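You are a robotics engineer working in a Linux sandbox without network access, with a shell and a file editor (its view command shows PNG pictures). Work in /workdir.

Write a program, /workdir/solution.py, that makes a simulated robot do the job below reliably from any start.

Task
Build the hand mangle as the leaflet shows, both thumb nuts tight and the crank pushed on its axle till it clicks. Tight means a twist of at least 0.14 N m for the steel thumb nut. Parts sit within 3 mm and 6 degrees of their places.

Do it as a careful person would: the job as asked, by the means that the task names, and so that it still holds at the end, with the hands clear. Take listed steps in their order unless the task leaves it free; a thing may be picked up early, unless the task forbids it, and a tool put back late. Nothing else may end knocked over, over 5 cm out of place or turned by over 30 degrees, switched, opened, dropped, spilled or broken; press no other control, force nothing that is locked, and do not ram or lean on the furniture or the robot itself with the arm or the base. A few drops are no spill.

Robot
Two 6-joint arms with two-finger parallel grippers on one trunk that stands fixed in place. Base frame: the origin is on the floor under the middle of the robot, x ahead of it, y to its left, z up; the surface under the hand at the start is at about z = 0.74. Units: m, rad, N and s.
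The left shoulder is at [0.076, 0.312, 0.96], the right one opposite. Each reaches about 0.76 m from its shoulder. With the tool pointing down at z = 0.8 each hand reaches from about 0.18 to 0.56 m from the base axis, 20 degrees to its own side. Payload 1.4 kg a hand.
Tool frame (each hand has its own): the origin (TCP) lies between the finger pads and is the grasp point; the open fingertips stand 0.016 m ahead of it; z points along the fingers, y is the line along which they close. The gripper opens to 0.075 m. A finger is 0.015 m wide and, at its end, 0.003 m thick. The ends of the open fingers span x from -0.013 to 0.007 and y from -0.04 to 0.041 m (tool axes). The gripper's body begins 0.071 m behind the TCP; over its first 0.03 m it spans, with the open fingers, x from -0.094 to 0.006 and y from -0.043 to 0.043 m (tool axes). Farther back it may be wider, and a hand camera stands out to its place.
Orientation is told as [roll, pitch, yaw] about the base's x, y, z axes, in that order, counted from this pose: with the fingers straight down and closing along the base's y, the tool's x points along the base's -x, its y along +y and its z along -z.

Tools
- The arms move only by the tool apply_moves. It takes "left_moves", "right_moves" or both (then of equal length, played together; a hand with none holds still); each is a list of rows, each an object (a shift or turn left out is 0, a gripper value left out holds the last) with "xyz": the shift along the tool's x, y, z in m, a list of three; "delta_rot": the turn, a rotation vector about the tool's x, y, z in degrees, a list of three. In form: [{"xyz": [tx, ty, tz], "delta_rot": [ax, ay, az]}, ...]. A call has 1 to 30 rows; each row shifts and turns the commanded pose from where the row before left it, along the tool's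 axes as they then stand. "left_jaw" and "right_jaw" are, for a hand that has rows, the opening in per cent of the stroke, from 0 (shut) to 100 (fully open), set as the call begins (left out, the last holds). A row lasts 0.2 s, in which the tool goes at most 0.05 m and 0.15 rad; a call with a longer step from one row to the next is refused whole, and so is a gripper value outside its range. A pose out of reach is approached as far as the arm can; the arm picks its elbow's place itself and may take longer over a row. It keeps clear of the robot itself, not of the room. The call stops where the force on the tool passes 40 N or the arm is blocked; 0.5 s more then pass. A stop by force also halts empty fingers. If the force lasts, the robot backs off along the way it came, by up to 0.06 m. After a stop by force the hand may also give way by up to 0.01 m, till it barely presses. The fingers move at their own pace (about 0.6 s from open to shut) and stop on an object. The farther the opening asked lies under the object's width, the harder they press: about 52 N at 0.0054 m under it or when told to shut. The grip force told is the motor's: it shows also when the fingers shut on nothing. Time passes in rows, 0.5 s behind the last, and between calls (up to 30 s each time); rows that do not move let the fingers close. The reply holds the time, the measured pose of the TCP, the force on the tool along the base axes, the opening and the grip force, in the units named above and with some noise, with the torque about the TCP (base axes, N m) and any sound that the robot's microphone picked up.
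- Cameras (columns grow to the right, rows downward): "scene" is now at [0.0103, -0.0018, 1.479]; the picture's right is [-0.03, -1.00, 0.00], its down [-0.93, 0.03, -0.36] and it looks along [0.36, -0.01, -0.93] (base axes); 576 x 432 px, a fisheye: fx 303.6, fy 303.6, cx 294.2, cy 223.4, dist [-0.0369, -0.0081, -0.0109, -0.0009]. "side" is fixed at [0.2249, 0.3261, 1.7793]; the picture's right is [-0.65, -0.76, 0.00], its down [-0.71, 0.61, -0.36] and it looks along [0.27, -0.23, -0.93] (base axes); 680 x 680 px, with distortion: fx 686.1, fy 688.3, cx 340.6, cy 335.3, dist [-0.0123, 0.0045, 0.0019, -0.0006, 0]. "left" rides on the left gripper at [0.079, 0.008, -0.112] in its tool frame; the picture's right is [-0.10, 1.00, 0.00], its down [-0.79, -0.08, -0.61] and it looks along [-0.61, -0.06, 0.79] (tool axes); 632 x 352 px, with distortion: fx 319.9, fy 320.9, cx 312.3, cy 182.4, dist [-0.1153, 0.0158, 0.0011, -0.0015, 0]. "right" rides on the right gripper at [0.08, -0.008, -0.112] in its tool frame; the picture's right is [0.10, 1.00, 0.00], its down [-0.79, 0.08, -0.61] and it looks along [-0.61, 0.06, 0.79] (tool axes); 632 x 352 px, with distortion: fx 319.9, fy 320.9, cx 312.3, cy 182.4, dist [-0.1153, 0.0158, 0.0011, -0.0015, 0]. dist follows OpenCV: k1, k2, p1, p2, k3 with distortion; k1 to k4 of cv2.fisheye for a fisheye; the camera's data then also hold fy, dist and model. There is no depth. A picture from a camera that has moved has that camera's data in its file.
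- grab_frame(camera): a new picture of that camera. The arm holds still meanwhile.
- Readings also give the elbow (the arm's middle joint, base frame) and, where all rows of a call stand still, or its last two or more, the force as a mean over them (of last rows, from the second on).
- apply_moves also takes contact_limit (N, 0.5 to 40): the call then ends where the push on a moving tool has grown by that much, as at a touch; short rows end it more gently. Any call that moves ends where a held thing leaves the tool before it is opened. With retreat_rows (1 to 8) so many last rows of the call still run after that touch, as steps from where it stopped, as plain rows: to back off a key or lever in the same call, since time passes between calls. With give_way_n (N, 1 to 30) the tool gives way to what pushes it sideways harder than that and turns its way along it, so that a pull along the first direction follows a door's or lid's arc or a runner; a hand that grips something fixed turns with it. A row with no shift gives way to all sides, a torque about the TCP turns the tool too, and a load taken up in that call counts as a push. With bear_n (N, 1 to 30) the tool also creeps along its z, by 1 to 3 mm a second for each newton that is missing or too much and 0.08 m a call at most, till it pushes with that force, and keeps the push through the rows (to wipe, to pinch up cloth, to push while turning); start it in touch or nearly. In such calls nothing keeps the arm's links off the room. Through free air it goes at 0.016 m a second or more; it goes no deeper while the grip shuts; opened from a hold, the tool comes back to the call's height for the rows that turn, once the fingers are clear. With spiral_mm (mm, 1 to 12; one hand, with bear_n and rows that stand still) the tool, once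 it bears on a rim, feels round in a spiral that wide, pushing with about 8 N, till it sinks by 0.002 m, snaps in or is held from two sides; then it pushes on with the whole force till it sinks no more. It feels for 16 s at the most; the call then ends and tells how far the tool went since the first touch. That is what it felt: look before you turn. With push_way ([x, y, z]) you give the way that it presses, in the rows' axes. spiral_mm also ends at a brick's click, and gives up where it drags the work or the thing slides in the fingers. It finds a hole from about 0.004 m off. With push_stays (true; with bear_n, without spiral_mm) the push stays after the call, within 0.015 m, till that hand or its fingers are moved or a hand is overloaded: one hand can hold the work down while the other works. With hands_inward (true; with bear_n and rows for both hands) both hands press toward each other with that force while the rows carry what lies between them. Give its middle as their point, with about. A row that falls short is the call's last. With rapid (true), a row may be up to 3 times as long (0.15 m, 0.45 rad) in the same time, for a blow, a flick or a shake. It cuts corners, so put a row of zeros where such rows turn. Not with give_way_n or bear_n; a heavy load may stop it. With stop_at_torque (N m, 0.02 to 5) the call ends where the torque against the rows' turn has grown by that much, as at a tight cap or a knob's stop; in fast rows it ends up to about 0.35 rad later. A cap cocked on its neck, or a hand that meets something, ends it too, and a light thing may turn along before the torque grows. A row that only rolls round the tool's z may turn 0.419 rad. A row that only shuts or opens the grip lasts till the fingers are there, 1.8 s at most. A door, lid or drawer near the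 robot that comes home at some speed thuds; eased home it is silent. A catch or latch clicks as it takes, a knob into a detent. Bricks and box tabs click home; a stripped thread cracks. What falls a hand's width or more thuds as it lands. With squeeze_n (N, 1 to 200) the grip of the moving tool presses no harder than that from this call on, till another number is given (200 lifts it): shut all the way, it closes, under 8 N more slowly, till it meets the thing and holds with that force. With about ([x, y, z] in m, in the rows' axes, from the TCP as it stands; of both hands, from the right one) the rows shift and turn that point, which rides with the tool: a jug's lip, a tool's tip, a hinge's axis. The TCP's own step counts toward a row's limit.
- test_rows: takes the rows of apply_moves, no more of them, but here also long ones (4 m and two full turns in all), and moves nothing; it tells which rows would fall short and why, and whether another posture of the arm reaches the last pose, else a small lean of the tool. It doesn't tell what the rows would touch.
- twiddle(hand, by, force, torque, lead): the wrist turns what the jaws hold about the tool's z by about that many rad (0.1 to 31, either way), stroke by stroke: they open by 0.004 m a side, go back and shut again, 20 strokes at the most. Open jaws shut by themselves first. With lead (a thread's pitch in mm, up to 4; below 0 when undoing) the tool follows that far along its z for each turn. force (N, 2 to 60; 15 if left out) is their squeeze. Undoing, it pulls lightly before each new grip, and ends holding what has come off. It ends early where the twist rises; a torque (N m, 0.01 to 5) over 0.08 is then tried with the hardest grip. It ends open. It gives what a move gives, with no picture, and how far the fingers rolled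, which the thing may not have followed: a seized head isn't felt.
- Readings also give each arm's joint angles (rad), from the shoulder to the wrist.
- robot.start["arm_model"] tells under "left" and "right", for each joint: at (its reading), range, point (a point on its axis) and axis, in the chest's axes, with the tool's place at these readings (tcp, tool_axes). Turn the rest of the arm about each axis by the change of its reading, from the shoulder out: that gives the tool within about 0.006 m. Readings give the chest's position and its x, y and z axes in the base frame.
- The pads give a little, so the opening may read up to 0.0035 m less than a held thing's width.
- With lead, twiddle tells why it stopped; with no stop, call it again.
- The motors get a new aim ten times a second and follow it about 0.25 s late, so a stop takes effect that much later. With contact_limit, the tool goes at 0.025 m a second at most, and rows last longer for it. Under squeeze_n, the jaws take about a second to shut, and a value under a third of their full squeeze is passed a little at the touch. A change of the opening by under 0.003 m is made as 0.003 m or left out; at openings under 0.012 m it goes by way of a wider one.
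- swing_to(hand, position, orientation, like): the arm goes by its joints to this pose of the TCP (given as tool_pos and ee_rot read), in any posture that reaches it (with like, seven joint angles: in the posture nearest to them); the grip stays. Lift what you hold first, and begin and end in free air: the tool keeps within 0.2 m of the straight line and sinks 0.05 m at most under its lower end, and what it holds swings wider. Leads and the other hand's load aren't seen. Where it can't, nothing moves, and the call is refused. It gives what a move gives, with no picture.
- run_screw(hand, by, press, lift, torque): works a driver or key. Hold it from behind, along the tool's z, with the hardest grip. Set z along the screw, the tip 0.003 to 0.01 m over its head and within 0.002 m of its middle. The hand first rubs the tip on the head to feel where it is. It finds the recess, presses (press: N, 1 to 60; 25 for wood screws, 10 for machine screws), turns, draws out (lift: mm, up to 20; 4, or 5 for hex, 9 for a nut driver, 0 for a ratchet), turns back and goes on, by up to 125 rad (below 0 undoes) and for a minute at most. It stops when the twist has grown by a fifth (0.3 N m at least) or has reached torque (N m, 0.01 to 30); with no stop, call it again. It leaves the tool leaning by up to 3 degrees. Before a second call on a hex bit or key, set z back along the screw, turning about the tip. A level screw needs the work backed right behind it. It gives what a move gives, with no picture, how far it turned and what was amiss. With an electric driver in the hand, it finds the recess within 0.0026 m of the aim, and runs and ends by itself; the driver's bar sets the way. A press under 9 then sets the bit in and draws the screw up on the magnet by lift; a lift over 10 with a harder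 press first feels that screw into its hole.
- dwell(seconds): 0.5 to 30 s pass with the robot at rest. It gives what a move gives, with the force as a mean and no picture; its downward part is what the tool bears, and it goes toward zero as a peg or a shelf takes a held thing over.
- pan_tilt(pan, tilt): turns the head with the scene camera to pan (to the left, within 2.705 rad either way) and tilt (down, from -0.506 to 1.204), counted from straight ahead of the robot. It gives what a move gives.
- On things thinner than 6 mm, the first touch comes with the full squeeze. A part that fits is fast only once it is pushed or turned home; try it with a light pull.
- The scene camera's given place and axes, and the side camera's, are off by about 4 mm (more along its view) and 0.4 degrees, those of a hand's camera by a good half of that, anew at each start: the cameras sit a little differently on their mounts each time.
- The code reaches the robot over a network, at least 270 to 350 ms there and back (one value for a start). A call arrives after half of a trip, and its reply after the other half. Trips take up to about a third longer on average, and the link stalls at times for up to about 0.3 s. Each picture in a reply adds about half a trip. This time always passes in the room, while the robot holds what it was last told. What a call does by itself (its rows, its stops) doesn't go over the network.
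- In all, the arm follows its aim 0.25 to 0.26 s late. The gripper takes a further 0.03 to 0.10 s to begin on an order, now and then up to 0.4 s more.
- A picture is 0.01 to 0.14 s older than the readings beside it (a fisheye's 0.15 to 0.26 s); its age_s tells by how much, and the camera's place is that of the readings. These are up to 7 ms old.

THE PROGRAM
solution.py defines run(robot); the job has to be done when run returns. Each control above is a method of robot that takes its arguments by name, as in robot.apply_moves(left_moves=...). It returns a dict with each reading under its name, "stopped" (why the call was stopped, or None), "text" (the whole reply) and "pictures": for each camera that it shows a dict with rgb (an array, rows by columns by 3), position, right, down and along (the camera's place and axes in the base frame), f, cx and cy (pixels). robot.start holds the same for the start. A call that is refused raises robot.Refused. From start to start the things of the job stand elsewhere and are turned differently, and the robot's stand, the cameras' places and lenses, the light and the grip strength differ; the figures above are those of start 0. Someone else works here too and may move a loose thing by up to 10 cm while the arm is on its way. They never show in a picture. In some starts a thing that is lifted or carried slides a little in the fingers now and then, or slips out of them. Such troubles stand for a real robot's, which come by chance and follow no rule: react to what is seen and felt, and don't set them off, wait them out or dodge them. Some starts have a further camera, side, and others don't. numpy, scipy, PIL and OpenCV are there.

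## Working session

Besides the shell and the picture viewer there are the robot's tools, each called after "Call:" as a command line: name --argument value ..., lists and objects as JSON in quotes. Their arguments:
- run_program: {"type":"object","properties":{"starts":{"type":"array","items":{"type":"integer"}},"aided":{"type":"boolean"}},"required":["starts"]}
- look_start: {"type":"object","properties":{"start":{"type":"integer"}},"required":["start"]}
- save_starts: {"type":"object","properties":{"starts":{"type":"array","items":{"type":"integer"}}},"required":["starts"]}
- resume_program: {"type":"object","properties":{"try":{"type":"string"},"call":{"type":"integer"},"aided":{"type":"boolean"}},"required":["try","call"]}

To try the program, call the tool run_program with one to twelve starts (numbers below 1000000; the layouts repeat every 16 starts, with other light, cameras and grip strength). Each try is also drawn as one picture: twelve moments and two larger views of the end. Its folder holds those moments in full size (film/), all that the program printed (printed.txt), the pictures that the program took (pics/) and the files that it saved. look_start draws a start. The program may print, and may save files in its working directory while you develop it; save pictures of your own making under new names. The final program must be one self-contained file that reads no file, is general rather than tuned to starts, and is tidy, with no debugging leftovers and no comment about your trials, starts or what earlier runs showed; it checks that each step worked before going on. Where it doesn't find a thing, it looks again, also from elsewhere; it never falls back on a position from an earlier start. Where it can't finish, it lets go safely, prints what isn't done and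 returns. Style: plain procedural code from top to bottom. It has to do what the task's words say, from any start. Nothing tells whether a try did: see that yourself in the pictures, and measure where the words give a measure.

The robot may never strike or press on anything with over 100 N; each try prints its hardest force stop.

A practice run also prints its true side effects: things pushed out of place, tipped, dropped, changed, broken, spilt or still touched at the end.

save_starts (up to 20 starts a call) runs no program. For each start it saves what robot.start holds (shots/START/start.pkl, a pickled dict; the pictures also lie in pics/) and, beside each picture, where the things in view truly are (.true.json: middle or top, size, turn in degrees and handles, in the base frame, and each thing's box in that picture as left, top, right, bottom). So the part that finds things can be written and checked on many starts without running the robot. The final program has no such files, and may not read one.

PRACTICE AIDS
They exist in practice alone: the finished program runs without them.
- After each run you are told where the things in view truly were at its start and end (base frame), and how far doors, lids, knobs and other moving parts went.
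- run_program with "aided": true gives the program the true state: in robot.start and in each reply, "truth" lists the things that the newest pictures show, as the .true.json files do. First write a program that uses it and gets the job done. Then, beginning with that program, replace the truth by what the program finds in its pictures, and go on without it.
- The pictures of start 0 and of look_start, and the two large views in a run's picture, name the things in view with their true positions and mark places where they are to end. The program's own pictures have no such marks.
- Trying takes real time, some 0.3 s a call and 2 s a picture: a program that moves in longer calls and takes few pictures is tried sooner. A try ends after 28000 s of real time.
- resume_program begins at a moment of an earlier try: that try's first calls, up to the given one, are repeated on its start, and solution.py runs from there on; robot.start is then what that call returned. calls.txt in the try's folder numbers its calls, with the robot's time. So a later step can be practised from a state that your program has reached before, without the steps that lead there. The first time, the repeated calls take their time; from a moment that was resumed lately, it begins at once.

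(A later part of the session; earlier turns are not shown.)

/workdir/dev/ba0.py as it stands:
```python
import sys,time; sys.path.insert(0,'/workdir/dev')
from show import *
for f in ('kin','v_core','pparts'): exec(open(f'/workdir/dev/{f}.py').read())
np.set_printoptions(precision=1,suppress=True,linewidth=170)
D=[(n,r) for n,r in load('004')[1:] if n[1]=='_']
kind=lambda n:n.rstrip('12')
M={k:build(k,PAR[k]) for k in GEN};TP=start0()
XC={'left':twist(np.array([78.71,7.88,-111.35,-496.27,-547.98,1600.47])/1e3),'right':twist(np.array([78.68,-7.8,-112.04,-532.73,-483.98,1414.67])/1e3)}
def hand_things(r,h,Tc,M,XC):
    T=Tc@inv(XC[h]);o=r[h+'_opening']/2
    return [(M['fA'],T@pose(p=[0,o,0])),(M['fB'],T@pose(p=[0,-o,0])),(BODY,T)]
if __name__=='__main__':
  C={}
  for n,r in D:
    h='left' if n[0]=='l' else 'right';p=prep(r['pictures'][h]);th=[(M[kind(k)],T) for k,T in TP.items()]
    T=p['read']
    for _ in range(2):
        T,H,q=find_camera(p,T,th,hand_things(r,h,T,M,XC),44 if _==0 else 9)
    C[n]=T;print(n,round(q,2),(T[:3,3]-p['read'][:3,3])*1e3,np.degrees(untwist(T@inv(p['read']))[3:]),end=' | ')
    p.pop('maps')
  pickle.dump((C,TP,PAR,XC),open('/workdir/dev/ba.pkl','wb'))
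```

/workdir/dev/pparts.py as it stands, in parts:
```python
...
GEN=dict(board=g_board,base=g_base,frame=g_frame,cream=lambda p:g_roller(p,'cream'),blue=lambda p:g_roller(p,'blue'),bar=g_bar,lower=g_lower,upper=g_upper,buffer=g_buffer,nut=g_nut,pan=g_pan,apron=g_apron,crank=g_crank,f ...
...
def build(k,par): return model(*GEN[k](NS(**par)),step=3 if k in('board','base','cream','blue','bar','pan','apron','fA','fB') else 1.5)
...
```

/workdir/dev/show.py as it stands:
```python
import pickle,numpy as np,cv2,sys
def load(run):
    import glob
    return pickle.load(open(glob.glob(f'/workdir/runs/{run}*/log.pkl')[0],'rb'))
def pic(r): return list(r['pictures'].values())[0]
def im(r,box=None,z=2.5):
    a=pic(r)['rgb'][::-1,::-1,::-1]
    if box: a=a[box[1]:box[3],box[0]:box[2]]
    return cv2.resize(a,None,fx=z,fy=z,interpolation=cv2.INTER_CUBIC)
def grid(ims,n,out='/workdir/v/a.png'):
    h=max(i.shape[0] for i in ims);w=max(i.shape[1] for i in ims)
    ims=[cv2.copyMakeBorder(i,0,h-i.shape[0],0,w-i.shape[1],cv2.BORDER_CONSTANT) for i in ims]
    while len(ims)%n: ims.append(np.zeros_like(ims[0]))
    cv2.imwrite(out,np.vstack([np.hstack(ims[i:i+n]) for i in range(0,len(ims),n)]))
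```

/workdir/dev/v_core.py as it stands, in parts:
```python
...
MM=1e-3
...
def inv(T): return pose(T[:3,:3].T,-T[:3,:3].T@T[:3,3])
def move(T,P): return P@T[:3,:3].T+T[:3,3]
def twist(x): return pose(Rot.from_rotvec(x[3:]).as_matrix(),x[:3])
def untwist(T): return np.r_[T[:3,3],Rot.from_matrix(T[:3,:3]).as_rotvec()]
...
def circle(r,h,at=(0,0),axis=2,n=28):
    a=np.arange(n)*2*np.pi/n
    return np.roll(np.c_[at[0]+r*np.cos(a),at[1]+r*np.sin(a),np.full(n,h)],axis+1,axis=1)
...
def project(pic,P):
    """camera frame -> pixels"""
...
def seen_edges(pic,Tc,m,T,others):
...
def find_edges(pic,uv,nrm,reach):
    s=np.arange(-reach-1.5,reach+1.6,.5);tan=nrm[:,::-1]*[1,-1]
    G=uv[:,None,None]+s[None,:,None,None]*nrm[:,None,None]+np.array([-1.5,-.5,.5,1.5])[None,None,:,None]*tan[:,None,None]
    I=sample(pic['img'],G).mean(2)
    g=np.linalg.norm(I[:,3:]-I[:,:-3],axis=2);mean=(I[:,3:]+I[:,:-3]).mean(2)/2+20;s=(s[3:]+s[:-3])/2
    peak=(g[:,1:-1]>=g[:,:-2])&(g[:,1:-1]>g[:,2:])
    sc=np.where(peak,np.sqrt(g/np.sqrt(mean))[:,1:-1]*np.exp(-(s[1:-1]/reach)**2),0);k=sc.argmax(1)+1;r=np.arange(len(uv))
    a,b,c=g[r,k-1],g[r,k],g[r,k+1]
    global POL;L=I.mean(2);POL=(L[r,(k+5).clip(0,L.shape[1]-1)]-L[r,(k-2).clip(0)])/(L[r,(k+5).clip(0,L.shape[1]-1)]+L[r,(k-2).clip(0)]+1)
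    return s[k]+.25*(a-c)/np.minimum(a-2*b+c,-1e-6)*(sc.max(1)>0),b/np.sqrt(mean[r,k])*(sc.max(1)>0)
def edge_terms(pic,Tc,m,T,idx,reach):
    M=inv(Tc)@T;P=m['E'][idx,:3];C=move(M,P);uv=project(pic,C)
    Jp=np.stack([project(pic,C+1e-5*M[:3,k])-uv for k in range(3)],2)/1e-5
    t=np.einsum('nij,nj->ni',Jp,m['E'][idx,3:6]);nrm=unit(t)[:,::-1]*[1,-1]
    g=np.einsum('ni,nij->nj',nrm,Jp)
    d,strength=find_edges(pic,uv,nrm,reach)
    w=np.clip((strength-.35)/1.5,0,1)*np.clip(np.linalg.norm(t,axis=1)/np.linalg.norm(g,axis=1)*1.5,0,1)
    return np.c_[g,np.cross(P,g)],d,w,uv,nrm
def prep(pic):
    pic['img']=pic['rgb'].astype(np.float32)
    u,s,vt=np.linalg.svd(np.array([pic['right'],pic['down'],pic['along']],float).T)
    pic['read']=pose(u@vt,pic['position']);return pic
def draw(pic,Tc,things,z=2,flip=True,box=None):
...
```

```bash
cd /workdir; cat > dev/ba1.py <<'E'
exec(open('/workdir/dev/ba0.py').read().split("if __name__")[0])
import scipy.linalg as sl
C,TP,PAR0,XC=pickle.load(open('/workdir/dev/ba.pkl','rb'))
for k in PAR:
    for a in PAR[k]:
        if a in PAR0.get(k,{}): PAR[k][a]=PAR0[k][a]
OVER=eval(sys.argv[2]) if len(sys.argv)>2 else {}
for k,v in OVER.items(): PAR[k].update(v)
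exec(open('/workdir/dev/fixed.py').read())
for k,v in FIX.items(): PAR[k].update(v)
D=[(n,r) for n,r in D if n not in SKIP]
def dE(k,m):
    out={};E=m['E']
    for a in PAR[k]:
        if a in FIX.get(k,{}): continue
        q=dict(PAR[k]);q[a]+=.02;P,rings=GEN[k](NS(**q));d=np.zeros((len(E),3))
        for i,c in enumerate(P):
            s=np.flatnonzero(E[:,12]==i)
            if not len(s): continue
            A=np.array([e[0] for e in c['edges']]);B=np.array([e[1] for e in c['edges']]);U=B-A
            w=E[s,None,:3]-A;t=((w*U).sum(2)/(U*U).sum(1)).clip(0,1);v=t[...,None]*U-w
            d[s]=v[np.arange(len(s)),(v*v).sum(2).argmin(1)]
        for i,(r,h,at,axis,sign) in enumerate(rings):
            s=E[:,12]==-1-i;d[s]=circle(r,h,at,axis,16)*MM-E[s,:3]
        d[np.linalg.norm(d,axis=1)>1e-4]=0
        out[a]=d/.02
    return out
beta={'left':0,'right':0};H0=None
for reach in eval(sys.argv[1]):
    M={k:build(k,PAR[k]) for k in GEN};DE={k:dE(k,M[k]) for k in GEN}
    ix={};n=0
    for key,sz in [(('c',a),6) for a,_ in D]+[(('t',a),6) for a in TP]+[(('x',h),6) for h in XC]+[(('b',h),1) for h in XC]+[(('p',k,a),1) for k in DE for a in DE[k]]:
        ix[key]=np.arange(n,n+sz);n+=sz
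    blocks=[]
    for nm,r in D:
        h='left' if nm[0]=='l' else 'right';p=prep(r['pictures'][h]);Tc=C[nm]
        names=list(TP)+['fA','fB'];th=[(M[kind(k)],T) for k,T in TP.items()]+hand_things(r,h,Tc,M,XC)
        for j,k in enumerate(names):
            m,T=th[j];i,_=seen_edges(p,Tc,m,T,th[:j]+th[j+1:])
            if len(i)<3: continue
            J,d,w,uv,nr=edge_terms(p,Tc,m,T,i,reach);Mx=inv(Tc)@T;g=J[:,:3]@Mx[:3,:3].T
            Jc=-np.c_[g,np.cross(move(Mx,m['E'][i,:3]),g)];kk=kind(k)
            Jp=np.array([(J[:,:3]*v[i]).sum(1) for v in DE[kk].values()]).reshape(-1,len(i)).T
            cols=[ix[('p',kk,a)] for a in DE[kk]]+[ix['b',h]];w=w/(1+m['E'][i,15])
            if k in('fA','fB'): blocks.append((np.concatenate([ix['x',h]]+cols),np.c_[Jc,Jp,POL],d-beta[h]*POL,w*(1 if 'jaw' in nm else .15),k))
            else: blocks.append((np.concatenate([ix['c',nm],ix['t',k]]+cols),np.c_[Jc,J,Jp,POL],d-beta[h]*POL,w,k))
        del p['img']
    W=np.zeros(n);e=np.zeros(n)
    for key,i in ix.items():
        if key[0]=='c': W[i]=1/np.array([.005]*3+[.02]*3)**2
        if key[0]=='x': W[i]=1/np.array([.002]*3+[.0005]*3)**2
        if key[0]=='b': W[i]=1
        if key[0]=='p': W[i]=1/.3**2
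        if key[0]=='t':
            k=key[1];W[i]=1/np.array([.002,.002,1e-6,1e-5,1e-5,.05])**2
            if k=='board': W[i]=1e14
            if k=='frame1': W[i]=1e14
            if k in('buffer1','buffer2','nut1'): W[i[5]]=1e8
            if k in('cream','blue'): W[i[1]]=1e12
            if k=='base': W[i[0]]=1/.002**2
            if k=='crank': W[i]=1/np.array([.001]*3+[.02]*3)**2
    x=np.zeros(n)
    for it in range(4):
        H=np.diag(W);b=np.zeros(n);st={}
        for cols,J,d,w,k in blocks:
            rr=d-J@x[cols];ww=w/(1+(rr/(reach/4))**2)**2/.5**2
            H[np.ix_(cols,cols)]+=J.T@(J*ww[:,None]);b[cols]+=J.T@(ww*d);st.setdefault(k,[]).append((w>.15)*np.exp(-(rr/.8)**2))
        x=np.linalg.solve(H,b)
    for key,i in ix.items():
        if key[0]=='c': C[key[1]]=C[key[1]]@twist(x[i])
        if key[0]=='t': TP[key[1]]=TP[key[1]]@twist(x[i])
        if key[0]=='x': XC[key[1]]=XC[key[1]]@twist(x[i])
        if key[0]=='b': beta[key[1]]+=x[i[0]]
        if key[0]=='p': PAR[key[1]][key[2]]+=x[i[0]]
    print(reach,round(np.concatenate([np.concatenate(v) for v in st.values()]).mean(),3),beta,flush=True)
sd=np.sqrt(np.diag(np.linalg.inv(H)))
for k in PAR: print(k,' '.join(f"{a}={v:.1f}"+('?' if a in DE[k] and sd[ix['p',k,a]][0]>.15 else '') for a,v in PAR[k].items()))
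for k,T in TP.items(): print(k,(T[:3,3]-[.6,.06,.751])*1e3,np.degrees(untwist(T)[3:]),round(np.concatenate(st[k]).mean(),2),end=' | ')
print({h:untwist(X)*1e3 for h,X in XC.items()})
pickle.dump((C,TP,PAR,XC),open('/workdir/dev/ba.pkl','wb'))
E
cat > dev/fixed.py <<'E'
FIX=dict(frame=dict(h=94),bar=dict(l=112),fA=dict(z0=16,z2=-53),fB=dict(z0=16,z2=-53))
SKIP=('l_stud','l_stud2','r_nu3','r_home','r_jaw60','r_jaw30','r_jaw0','r_jaw100')[:3]
E
cp dev/ba.pkl dev/ba_init.pkl; time python3 dev/ba1.py "[8,8,6,5,4,3,3,2]"
```

```text
8 0.414 {'left': np.float64(-0.3195138008965926), 'right': np.float64(-0.5321390827236767)}
8 0.453 {'left': np.float64(-0.4195145426541229), 'right': np.float64(-0.5285277298488325)}
6 0.5 {'left': np.float64(-0.5035789189736353), 'right': np.float64(-0.4355808368286454)}
5 0.546 {'left': np.float64(-0.6033018184477807), 'right': np.float64(-0.4506595556533762)}
4 0.577 {'left': np.float64(-0.6050686772629724), 'right': np.float64(-0.4234129345624884)}
3 0.6 {'left': np.float64(-0.6119390886225486), 'right': np.float64(-0.3980754317795464)}
3 0.605 {'left': np.float64(-0.6179810906008294), 'right': np.float64(-0.3919164099081436)}
2 0.619 {'left': np.float64(-0.6329785920573032), 'right': np.float64(-0.3781957529637797)}
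board x0=-254.2 x1=93.8 y0=-374.3 y1=371.4 fj0=8.9 fj1=15.8 fjl=23.9 fjh=11.9 rj0=52.2 rj1=67.9 rjy0=16.3 rjy1=21.4 rjh=7.9 bjx=-20.0 bjy=6.1 bj0=61.0 bj1=61.0 bjl=33.0 bjh=6.9 bkl=29.8 bk0=134.8 bk1=134.8 ajl=35.0 aj0=6.5 aj1=13.4 ajh=12.3
base x0=-74.4 x1=44.3 hy=131.4 h=21.9 sy=99.0 sx=16.4 ro=11.3 rl=25.9 rw=2.8 rh=0.6? rt=5.8 p0=30.4 p1=30.2 pl=52.2 ph=4.8 kx=-54.0 ki=6.7 ko=12.9 kl=55.9 km=52.6 kh=13.9 sr=1.3 st=159.5
frame w=27.9 s=7.2 t=7.7 h=94.0 f=21.8 r=3.6 hx=17.6
cream r=17.1 l=82.2 a=3.9 e0=115.9 e1=117.0
blue r=17.0 l=83.4 a=5.9 e0=138.3 e1=115.1
bar w=27.0 l=112.0 h=14.0 r=3.8 hx=17.5 hy=97.0
lower yo=12.9 yi=13.0 c=9.8 ct=-3.3 ch=3.9? h=18.6 v=10.8 vz=5.9 w=13.5 ft=-0.1 fh=6.9? tc=1.8? td=-6.3
upper pr=3.9 ht=18.6 ph=26.8? pc=-0.1? pd=1.2? yi=5.7 yo=13.0 vz=4.2 v=11.6 c=9.3? cc=2.4? cd=-0.6? w=13.1 h=18.7 tc=3.6 td=5.5
buffer r0=9.0 r=10.0 z=6.8? h=16.1 b=4.6
nut c=3.1 z=7.0 r=13.1 h=16.0 b=3.5
pan w=27.2 l=79.5 t=0.1 b=0.6 h=18.0
apron t=6.1 m=50.0 z=47.1 x0=-19.7 x1=19.8 l=74.7 h=55.4
crank r=11.9 l=21.3 w=11.4 a0=11.7 a1=18.6 e=71.3 s=9.5 hr=11.9 he=59.8 hz=60.0 b=7.5
fA z0=16.0 z1=-10.7? z2=-53.0 xf=6.3 xb0=-6.9? xb1=-25.5? xb2=-72.1? t0=2.7 t1=7.4 t2=25.1 i2=4.7
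fB z0=16.0 z1=-11.1? z2=-53.0 xf=6.4 xb0=-6.4? xb1=-26.9? xb2=-70.9? t0=2.6 t1=7.1 t2=24.1 i2=3.7
board [ 0. -0. -0.] [ 0. -0.  0.] 0.74 | base [-6.   7.9  0. ] [ 0.  0. -0.] 0.57 | frame1 [-25. 205.   0.] [-0.  0. 90.] 0.84 | frame2 [ 50.1 205.    0. ] [-0.   0.  90.2] 0.81 | cream [-70.  351.2  17. ] [  0.  -0. -90.] 0.64 | blue [-69.5 287.   17. ] [  0.  -0. -90.] 0.69 | bar [-195.1   -0.1    8. ] [-0. -0. -0.] 0.91 | lower1 [-76.  172.9   0. ] [-0.   0.  47.9] 0.54 | lower2 [-252.1   49.9    0. ] [  -0.     0.  -114.4] 0.52 | upper1 [-231.1  171.     0. ] [  -0.    -0.  -175.2] 0.54 | upper2 [-159.   223.1   -0. ] [-0.  -0.  84.8] 0.52 | buffer1 [-107.1   48.9    0. ] [-0. -0. -0.] 0.9 | buffer2 [-136.1  -89.1   -0. ] [-0.  0.  0.] 0.91 | nut1 [-216.3 -208.    -0. ] [-0. -0. -0.] 0.63 | pan [  -6.6 -324.6    0. ] [ 0.   0.  90.1] 0.62 | apron [  -5.3 -245.1    0. ] [-0.  -0.  89.9] 0.7 | crank [-172.3 -199.9   12. ] [-69.2  69.5  69.3] 0.71 | {'left': array([  79.4,    9.8, -111.9, -491.4, -545.8, 1599.8]), 'right': array([  78.4,   -7.6, -110.2, -529.7, -482.1, 1414.5])}
real	0m44.122s
user	0m45.224s
sys	0m1.259s
```

```bash
cd /workdir
python3 - <<'E'
s=open('dev/v_core.py').read()
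s=s.replace("pic['img']=pic['rgb'].astype(np.float32)","pic['img']=pic['rgb'].astype(np.float32)")
s=s.replace("    a,b,c=g[r,k-1],g[r,k],g[r,k+1]\n","""    strength=g[r,k]/np.sqrt(mean[r,k])*(sc.max(1)>0)
    lin=(I+8)**GAMMA;g=np.linalg.norm(lin[:,3:]-lin[:,:-3],axis=2)
    near=(k[:,None]+[-1,0,1]).clip(1,len(s)-2);k=near[r,g[r[:,None],near].argmax(1)]
    a,b,c=g[r,k-1],g[r,k],g[r,k+1]
""").replace("return s[k]+.25*(a-c)/np.minimum(a-2*b+c,-1e-6)*(sc.max(1)>0),b/np.sqrt(mean[r,k])*(sc.max(1)>0)","return s[k]+(.25*(a-c)/np.minimum(a-2*b+c,-1e-6)).clip(-.5,.5),strength").replace("MM=1e-3\n","MM=1e-3;GAMMA=2.2\n")
open('dev/v_core.py','w').write(s)
E
cat > dev/ov.py <<'E'
exec(open('/workdir/dev/ba0.py').read().split("if __name__")[0])
C,TP,PAR,XC=pickle.load(open('/workdir/dev/ba.pkl','rb'))
M={k:build(k,PAR[k]) for k in GEN};D=dict(D);out=[]
z=float(sys.argv[2]);w,hh=eval(sys.argv[3])
for a in sys.argv[4:]:
    n,t=a.split(':');r=D[n];h='left' if n[0]=='l' else 'right';p=prep(r['pictures'][h]);t=t.split('@')
    off=np.array(eval(t[1]))*MM if len(t)>1 else M[kind(t[0])]['mid']
    u=np.array([631,351])-project(p,move(inv(C[n])@TP[t[0]],off));u=np.clip(u-[w/2,hh/2],0,[632-w,352-hh]).astype(int)
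    if 'g' in sys.argv[1]: p['rgb']=(255*(p['rgb']/255.)**.55).astype(np.uint8)
    th=[(M[kind(k)],T) for k,T in TP.items()]+hand_things(r,h,C[n],M,XC)
    out.append(draw(p,C[n],th,z,box=(u[0],u[1],u[0]+w,u[1]+hh)))
grid(out,int(sys.argv[1].rstrip('g')))
E
cp dev/ba_init.pkl dev/ba.pkl; cat > dev/fixed.py <<'E'
FIX=dict(frame=dict(h=94),bar=dict(l=112),fA=dict(z0=16,z2=-53),fB=dict(z0=16,z2=-53),
 lower=dict(yo=13,yi=9,c=7,ct=1.5,ch=4,h=19,v=6.5,vz=12,w=13,ft=1.5,fh=4,tc=2,td=1),upper=dict(pr=3.9,ht=19,ph=28,pc=2.5,pd=1.5,yi=9,yo=13,vz=5,v=6,c=7,cc=2,cd=1,w=13,h=19,tc=2,td=1.5),
 pan=dict(t=1.5,b=1.5),base=dict(sr=3,rh=4,rt=6),nut=dict(c=6,z=6),cream=dict(a=6))
SKIP=('l_stud','l_stud2','r_nu3')
E
python3 dev/ba1.py "[6,6,5,4,3,3,2]" "dict(base=dict(h=22))" | cut -c1-420 | grep -v '^[3-6] '; python3 dev/ov.py 2 3.5 "(250,130)" l_b6:base@0,60,20 r_b6:base@-20,-60,20 l_b2:base@0,60,20 r_b2:base@0,-60,20
```

```text
2 0.556 {'left': np.float64(0.11910989226578417), 'right': np.float64(0.12684296211440804)}
board x0=-254.1 x1=93.7 y0=-374.5 y1=371.3 fj0=8.9 fj1=15.8 fjl=23.9 fjh=12.0 rj0=52.1 rj1=67.8 rjy0=16.3 rjy1=21.3 rjh=8.0 bjx=-18.5 bjy=5.9 bj0=62.3 bj1=62.5 bjl=31.5 bjh=6.8 bkl=28.3 bk0=134.8 bk1=134.6 ajl=35.0 aj0=6.6 aj1=13.4 ajh=12.2
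base x0=-75.1 x1=40.4 hy=130.8 h=21.9 sy=97.9 sx=17.6 ro=11.2 rl=29.5 rw=-0.0 rh=4.0 rt=6.0 p0=31.6 p1=31.5 pl=50.5 ph=0.9 kx=-57.8 ki=6.6 ko=12.9 kl=54.2 km=54.2 kh=13.9 sr=3.0 st=157.8
frame w=27.9 s=7.2 t=7.8 h=94.0 f=21.8 r=3.6 hx=17.6
cream r=17.0 l=82.8 a=6.0 e0=114.6 e1=115.5
blue r=16.9 l=83.3 a=6.0 e0=138.2 e1=115.0
bar w=27.0 l=112.0 h=14.0 r=3.8 hx=17.5 hy=97.0
lower yo=13.0 yi=9.0 c=7.0 ct=1.5 ch=4.0 h=19.0 v=6.5 vz=12.0 w=13.0 ft=1.5 fh=4.0 tc=2.0 td=1.0
upper pr=3.9 ht=19.0 ph=28.0 pc=2.5 pd=1.5 yi=9.0 yo=13.0 vz=5.0 v=6.0 c=7.0 cc=2.0 cd=1.0 w=13.0 h=19.0 tc=2.0 td=1.5
buffer r0=8.9 r=10.1 z=6.7? h=16.1 b=4.5
nut c=6.0 z=6.0 r=11.9 h=17.0 b=3.3
pan w=27.4 l=80.3 t=1.5 b=1.5 h=17.7
apron t=6.0 m=50.0 z=47.0 x0=-19.5 x1=19.8 l=74.5 h=55.4
crank r=12.0 l=21.1 w=11.6 a0=11.6 a1=18.4 e=71.4 s=9.5 hr=11.9 he=59.7 hz=60.0 b=7.5
fA z0=16.0 z1=-10.8? z2=-53.0 xf=6.5 xb0=-6.8? xb1=-25.3? xb2=-72.3? t0=2.7 t1=7.4 t2=25.1 i2=4.7
fB z0=16.0 z1=-11.2? z2=-53.0 xf=6.6 xb0=-6.5? xb1=-26.6? xb2=-71.6? t0=2.5 t1=7.1 t2=24.1 i2=3.7
board [ 0. -0. -0.] [ 0. -0. -0.] 0.72 | base [-2.2  6.3  0. ] [ 0.  0. -0.] 0.46 | frame1 [-25. 205.   0.] [-0.  0. 90.] 0.8 | frame2 [ 50.1 205.   -0. ] [-0. -0. 90.] 0.71 | cream [-70.  351.1  17. ] [ -0.   0. -90.] 0.66 | blue [-69.5 287.1  17. ] [ -0.   0. -90.] 0.66 | bar [-195.    0.    8.] [ 0. -0. -0.] 0.88 | lower1 [-76.  172.9   0. ] [ 0.  -0.  47.9] 0.39 | lower2 [-252.   50.   -0.] [   0.     0.  -114.5]
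```

View /workdir/v/a.png

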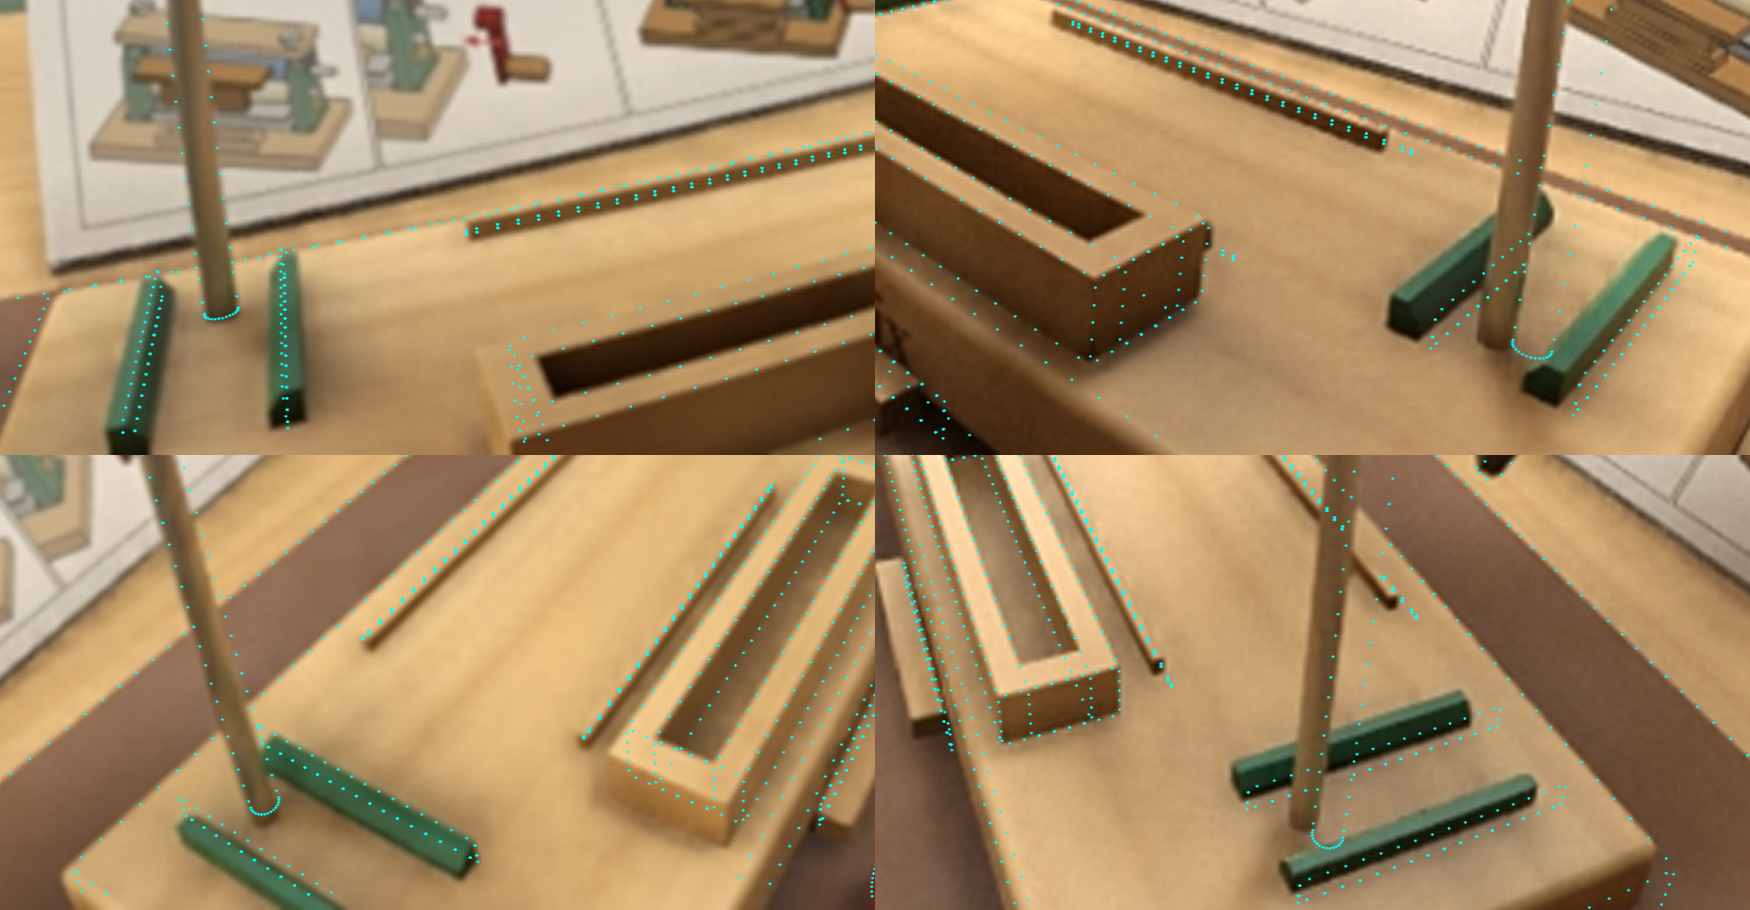

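```bash
cd /workdir; ls; ls dev runs; cat dev/kin.py; cat dev/exp_lib.py
```

```text
dev
pics
runs
shots
solution.py
start0
v
dev:
ba.pkl
ba0.py
ba1.py
ba_init.pkl
e1.py
e2.py
e3.py
exp_lib.py
fixed.py
geo.py
kin.py
ov.py
parts.py
pparts.py
show.py
t1.py
t2.py
tools_truth.py
v_core.py

runs:
002_start0
003_start0
004_start0
import numpy as np
from scipy.spatial.transform import Rotation as Rot
R_DOWN=np.diag([-1.,1,-1])
SIDE={'left':1,'right':-1}
QLO=np.array([-2.583,-1.535,0.035,-1.535,0.035,-2.059]);QHI=np.array([3.019,2.059,3.054,1.535,3.106,2.059])
def rv(v): return Rot.from_rotvec(v).as_matrix()
def rx(a): return rv([a,0,0])
def ry(a): return rv([0,a,0])
def rz(a): return rv([0,0,a])
def rpy2R(e): return Rot.from_euler('xyz',e).as_matrix()@R_DOWN
def R2rpy(R): return Rot.from_matrix(R@R_DOWN).as_euler('xyz')
RT=np.array([[0,0,1.],[0,1,0],[-1,0,0]])
def fk(hand,q,full=False):
    s=SIDE[hand]
    p=np.array([0.06,0.3*s,0.96]);R=rz(-s*q[0]);pts=[p]
    p=p+R@[0.02,0,0];R=R@ry(q[1]);pts.append(p)
    p=p+R@[0,0,0.264];R=R@ry(q[2]-np.pi/2);pts.append(p)
    p=p+R@[0.245,0,0.06];R=R@ry(q[3]);pts.append(p)
    p=p+R@[0.074,0,0];R=R@rz(s*(q[4]-np.pi/2))@rx(-s*q[5]);pts.append(p)
    p=p+R@[0.1663,0,-0.044];R=R@RT
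    return (p,R,pts) if full else (p,R)
def ik(hand,p,R):
    """joint angles and margin (rad; <0: out of reach)"""
    s=SIDE[hand]
    W=p-R@[0.044,0,0.1663]-[0.06,0.3*s,0.96]
    a=np.arctan2(W[1],W[0]);Rl=rz(-a)@R@RT.T
    z=Rl[:,0]
    pitch=np.arctan2(-z[2],z[0]);yaw=np.arcsin(np.clip(z[1],-1,1))
    M=(ry(pitch)@rz(yaw)).T@Rl
    roll=np.arctan2(M[2,1],M[1,1])
    r=np.hypot(W[0],W[1])-0.02-0.074*np.cos(pitch);h=W[2]+0.074*np.sin(pitch)
    L1,L2=0.264,np.hypot(0.245,0.06);d=np.hypot(r,h)
    c=(d*d-L1*L1-L2*L2)/(2*L1*L2)
    b=np.arccos(np.clip(c,-1,1))
    q1=np.arctan2(r,h)-np.arctan2(L2*np.sin(b),L1+L2*np.cos(b))
    q2=b+np.arctan2(0.06,0.245)
    q=np.array([-s*a,q1,q2,pitch-q1-q2+np.pi/2,np.pi/2+s*yaw,-s*roll])
    return q,min((q-QLO).min(),(QHI-q).min()),L1+L2-d
import json, pickle, cv2
CAM_P={'left':np.array([0.079,0.008,-0.112]),'right':np.array([0.08,-0.008,-0.112])}
def _o(M):
    u,s,vt=np.linalg.svd(np.array(M,float).T); return u@vt
CAM_R={'left':_o([[-0.10,1,0],[-0.79,-0.08,-0.61],[-0.61,-0.06,0.79]]),'right':_o([[0.10,1,0],[-0.79,0.08,-0.61],[-0.61,0.06,0.79]])}
def view_pose(hand,target,dist,az,el,roll=0,up=0):
    az,el=np.radians(az),np.radians(el)
    al=np.array([np.cos(az)*np.cos(el),np.sin(az)*np.cos(el),-np.sin(el)])
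    rt=np.array([-np.sin(az),np.cos(az),0]);dn=np.cross(al,rt)
    R=np.c_[rt,dn,al]@rz(np.radians(roll))@rx(-np.radians(up))@CAM_R[hand].T
    return np.array(target)-dist*al-R@CAM_P[hand],R
LOG=[]
def keep(name,r):
    LOG.append((name,r))
    pickle.dump(LOG,open('log.pkl','wb'))
def swing(robot,hand,p,R):
    return robot.swing_to(hand=hand,position=[float(x) for x in p],orientation=[float(x) for x in R2rpy(R)])
CMD={}
def P4(R,p):
    T=np.eye(4);T[:3,:3]=R;T[:3,3]=p;return T
def jrows(hand,qs):
    rows=[];T=P4(*fk(hand,CMD[hand])[::-1])
    for q in qs:
        N=P4(*fk(hand,q)[::-1]);D=np.linalg.inv(T)@N;T=N
        rows.append({'xyz':D[:3,3].tolist(),'delta_rot':Rot.from_matrix(D[:3,:3]).as_rotvec(degrees=True).tolist()})
    CMD[hand]=np.array(qs[-1]);return rows
def play(robot,hand,qs,**k):
    for i in range(0,len(qs),30):
        r=robot.apply_moves(**{hand+'_moves':jrows(hand,qs[i:i+30])},**k)
        if r['stopped']: print('STOPPED',r['stopped'])
    r['cmd']={h:v.copy() for h,v in CMD.items()}
    return r
def jline(hand,q0,q1,v=0.03,w=0.1):
    s=np.linspace(0,1,11);F=[fk(hand,q0+(q1-q0)*t) for t in s]
    n=max(max(np.linalg.norm(a[0]-b[0])/v,np.linalg.norm(Rot.from_matrix(a[1].T@b[1]).as_rotvec())/w) for a,b in zip(F,F[1:]))
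    n=max(1,int(np.ceil(n*10)));return [q0+(q1-q0)*(i+1)/n for i in range(n)]
def home(robot,hand):
    p=np.array([0.3,0.35*SIDE[hand],1.0]);R=ry(-0.2)@R_DOWN
    r=swing(robot,hand,p,R);CMD[hand]=ik(hand,p,R)[0];return r
def via(robot,hand,p,R,zs=0.96,**k):
    q=CMD[hand];qs=[];p0,R0=fk(hand,q)
    for pp,RR in ((p0,R0),(p,R)):
        up=np.array([pp[0],pp[1],max(pp[2],zs)])
        for _ in range(30):
            qq,m,rr=ik(hand,up,RR)
            if m>0.02 and rr>0.004: break
            up[:2]+=(np.array([0.06,0.3*SIDE[hand]])-up[:2])*0.015
        qs+=jline(hand,q,qq);q=qq
    qs+=jline(hand,q,ik(hand,p,R)[0],0.02)
    return play(robot,hand,qs+[qs[-1]]*3,**k)
def shoot(robot,name,r,cams):
    r=dict(r);r['pictures']={}
    for c in cams:
        g=robot.grab_frame(camera=c);r['pictures'].update(g['pictures']);r['truth']=g.get('truth')
    keep(name,r)
```

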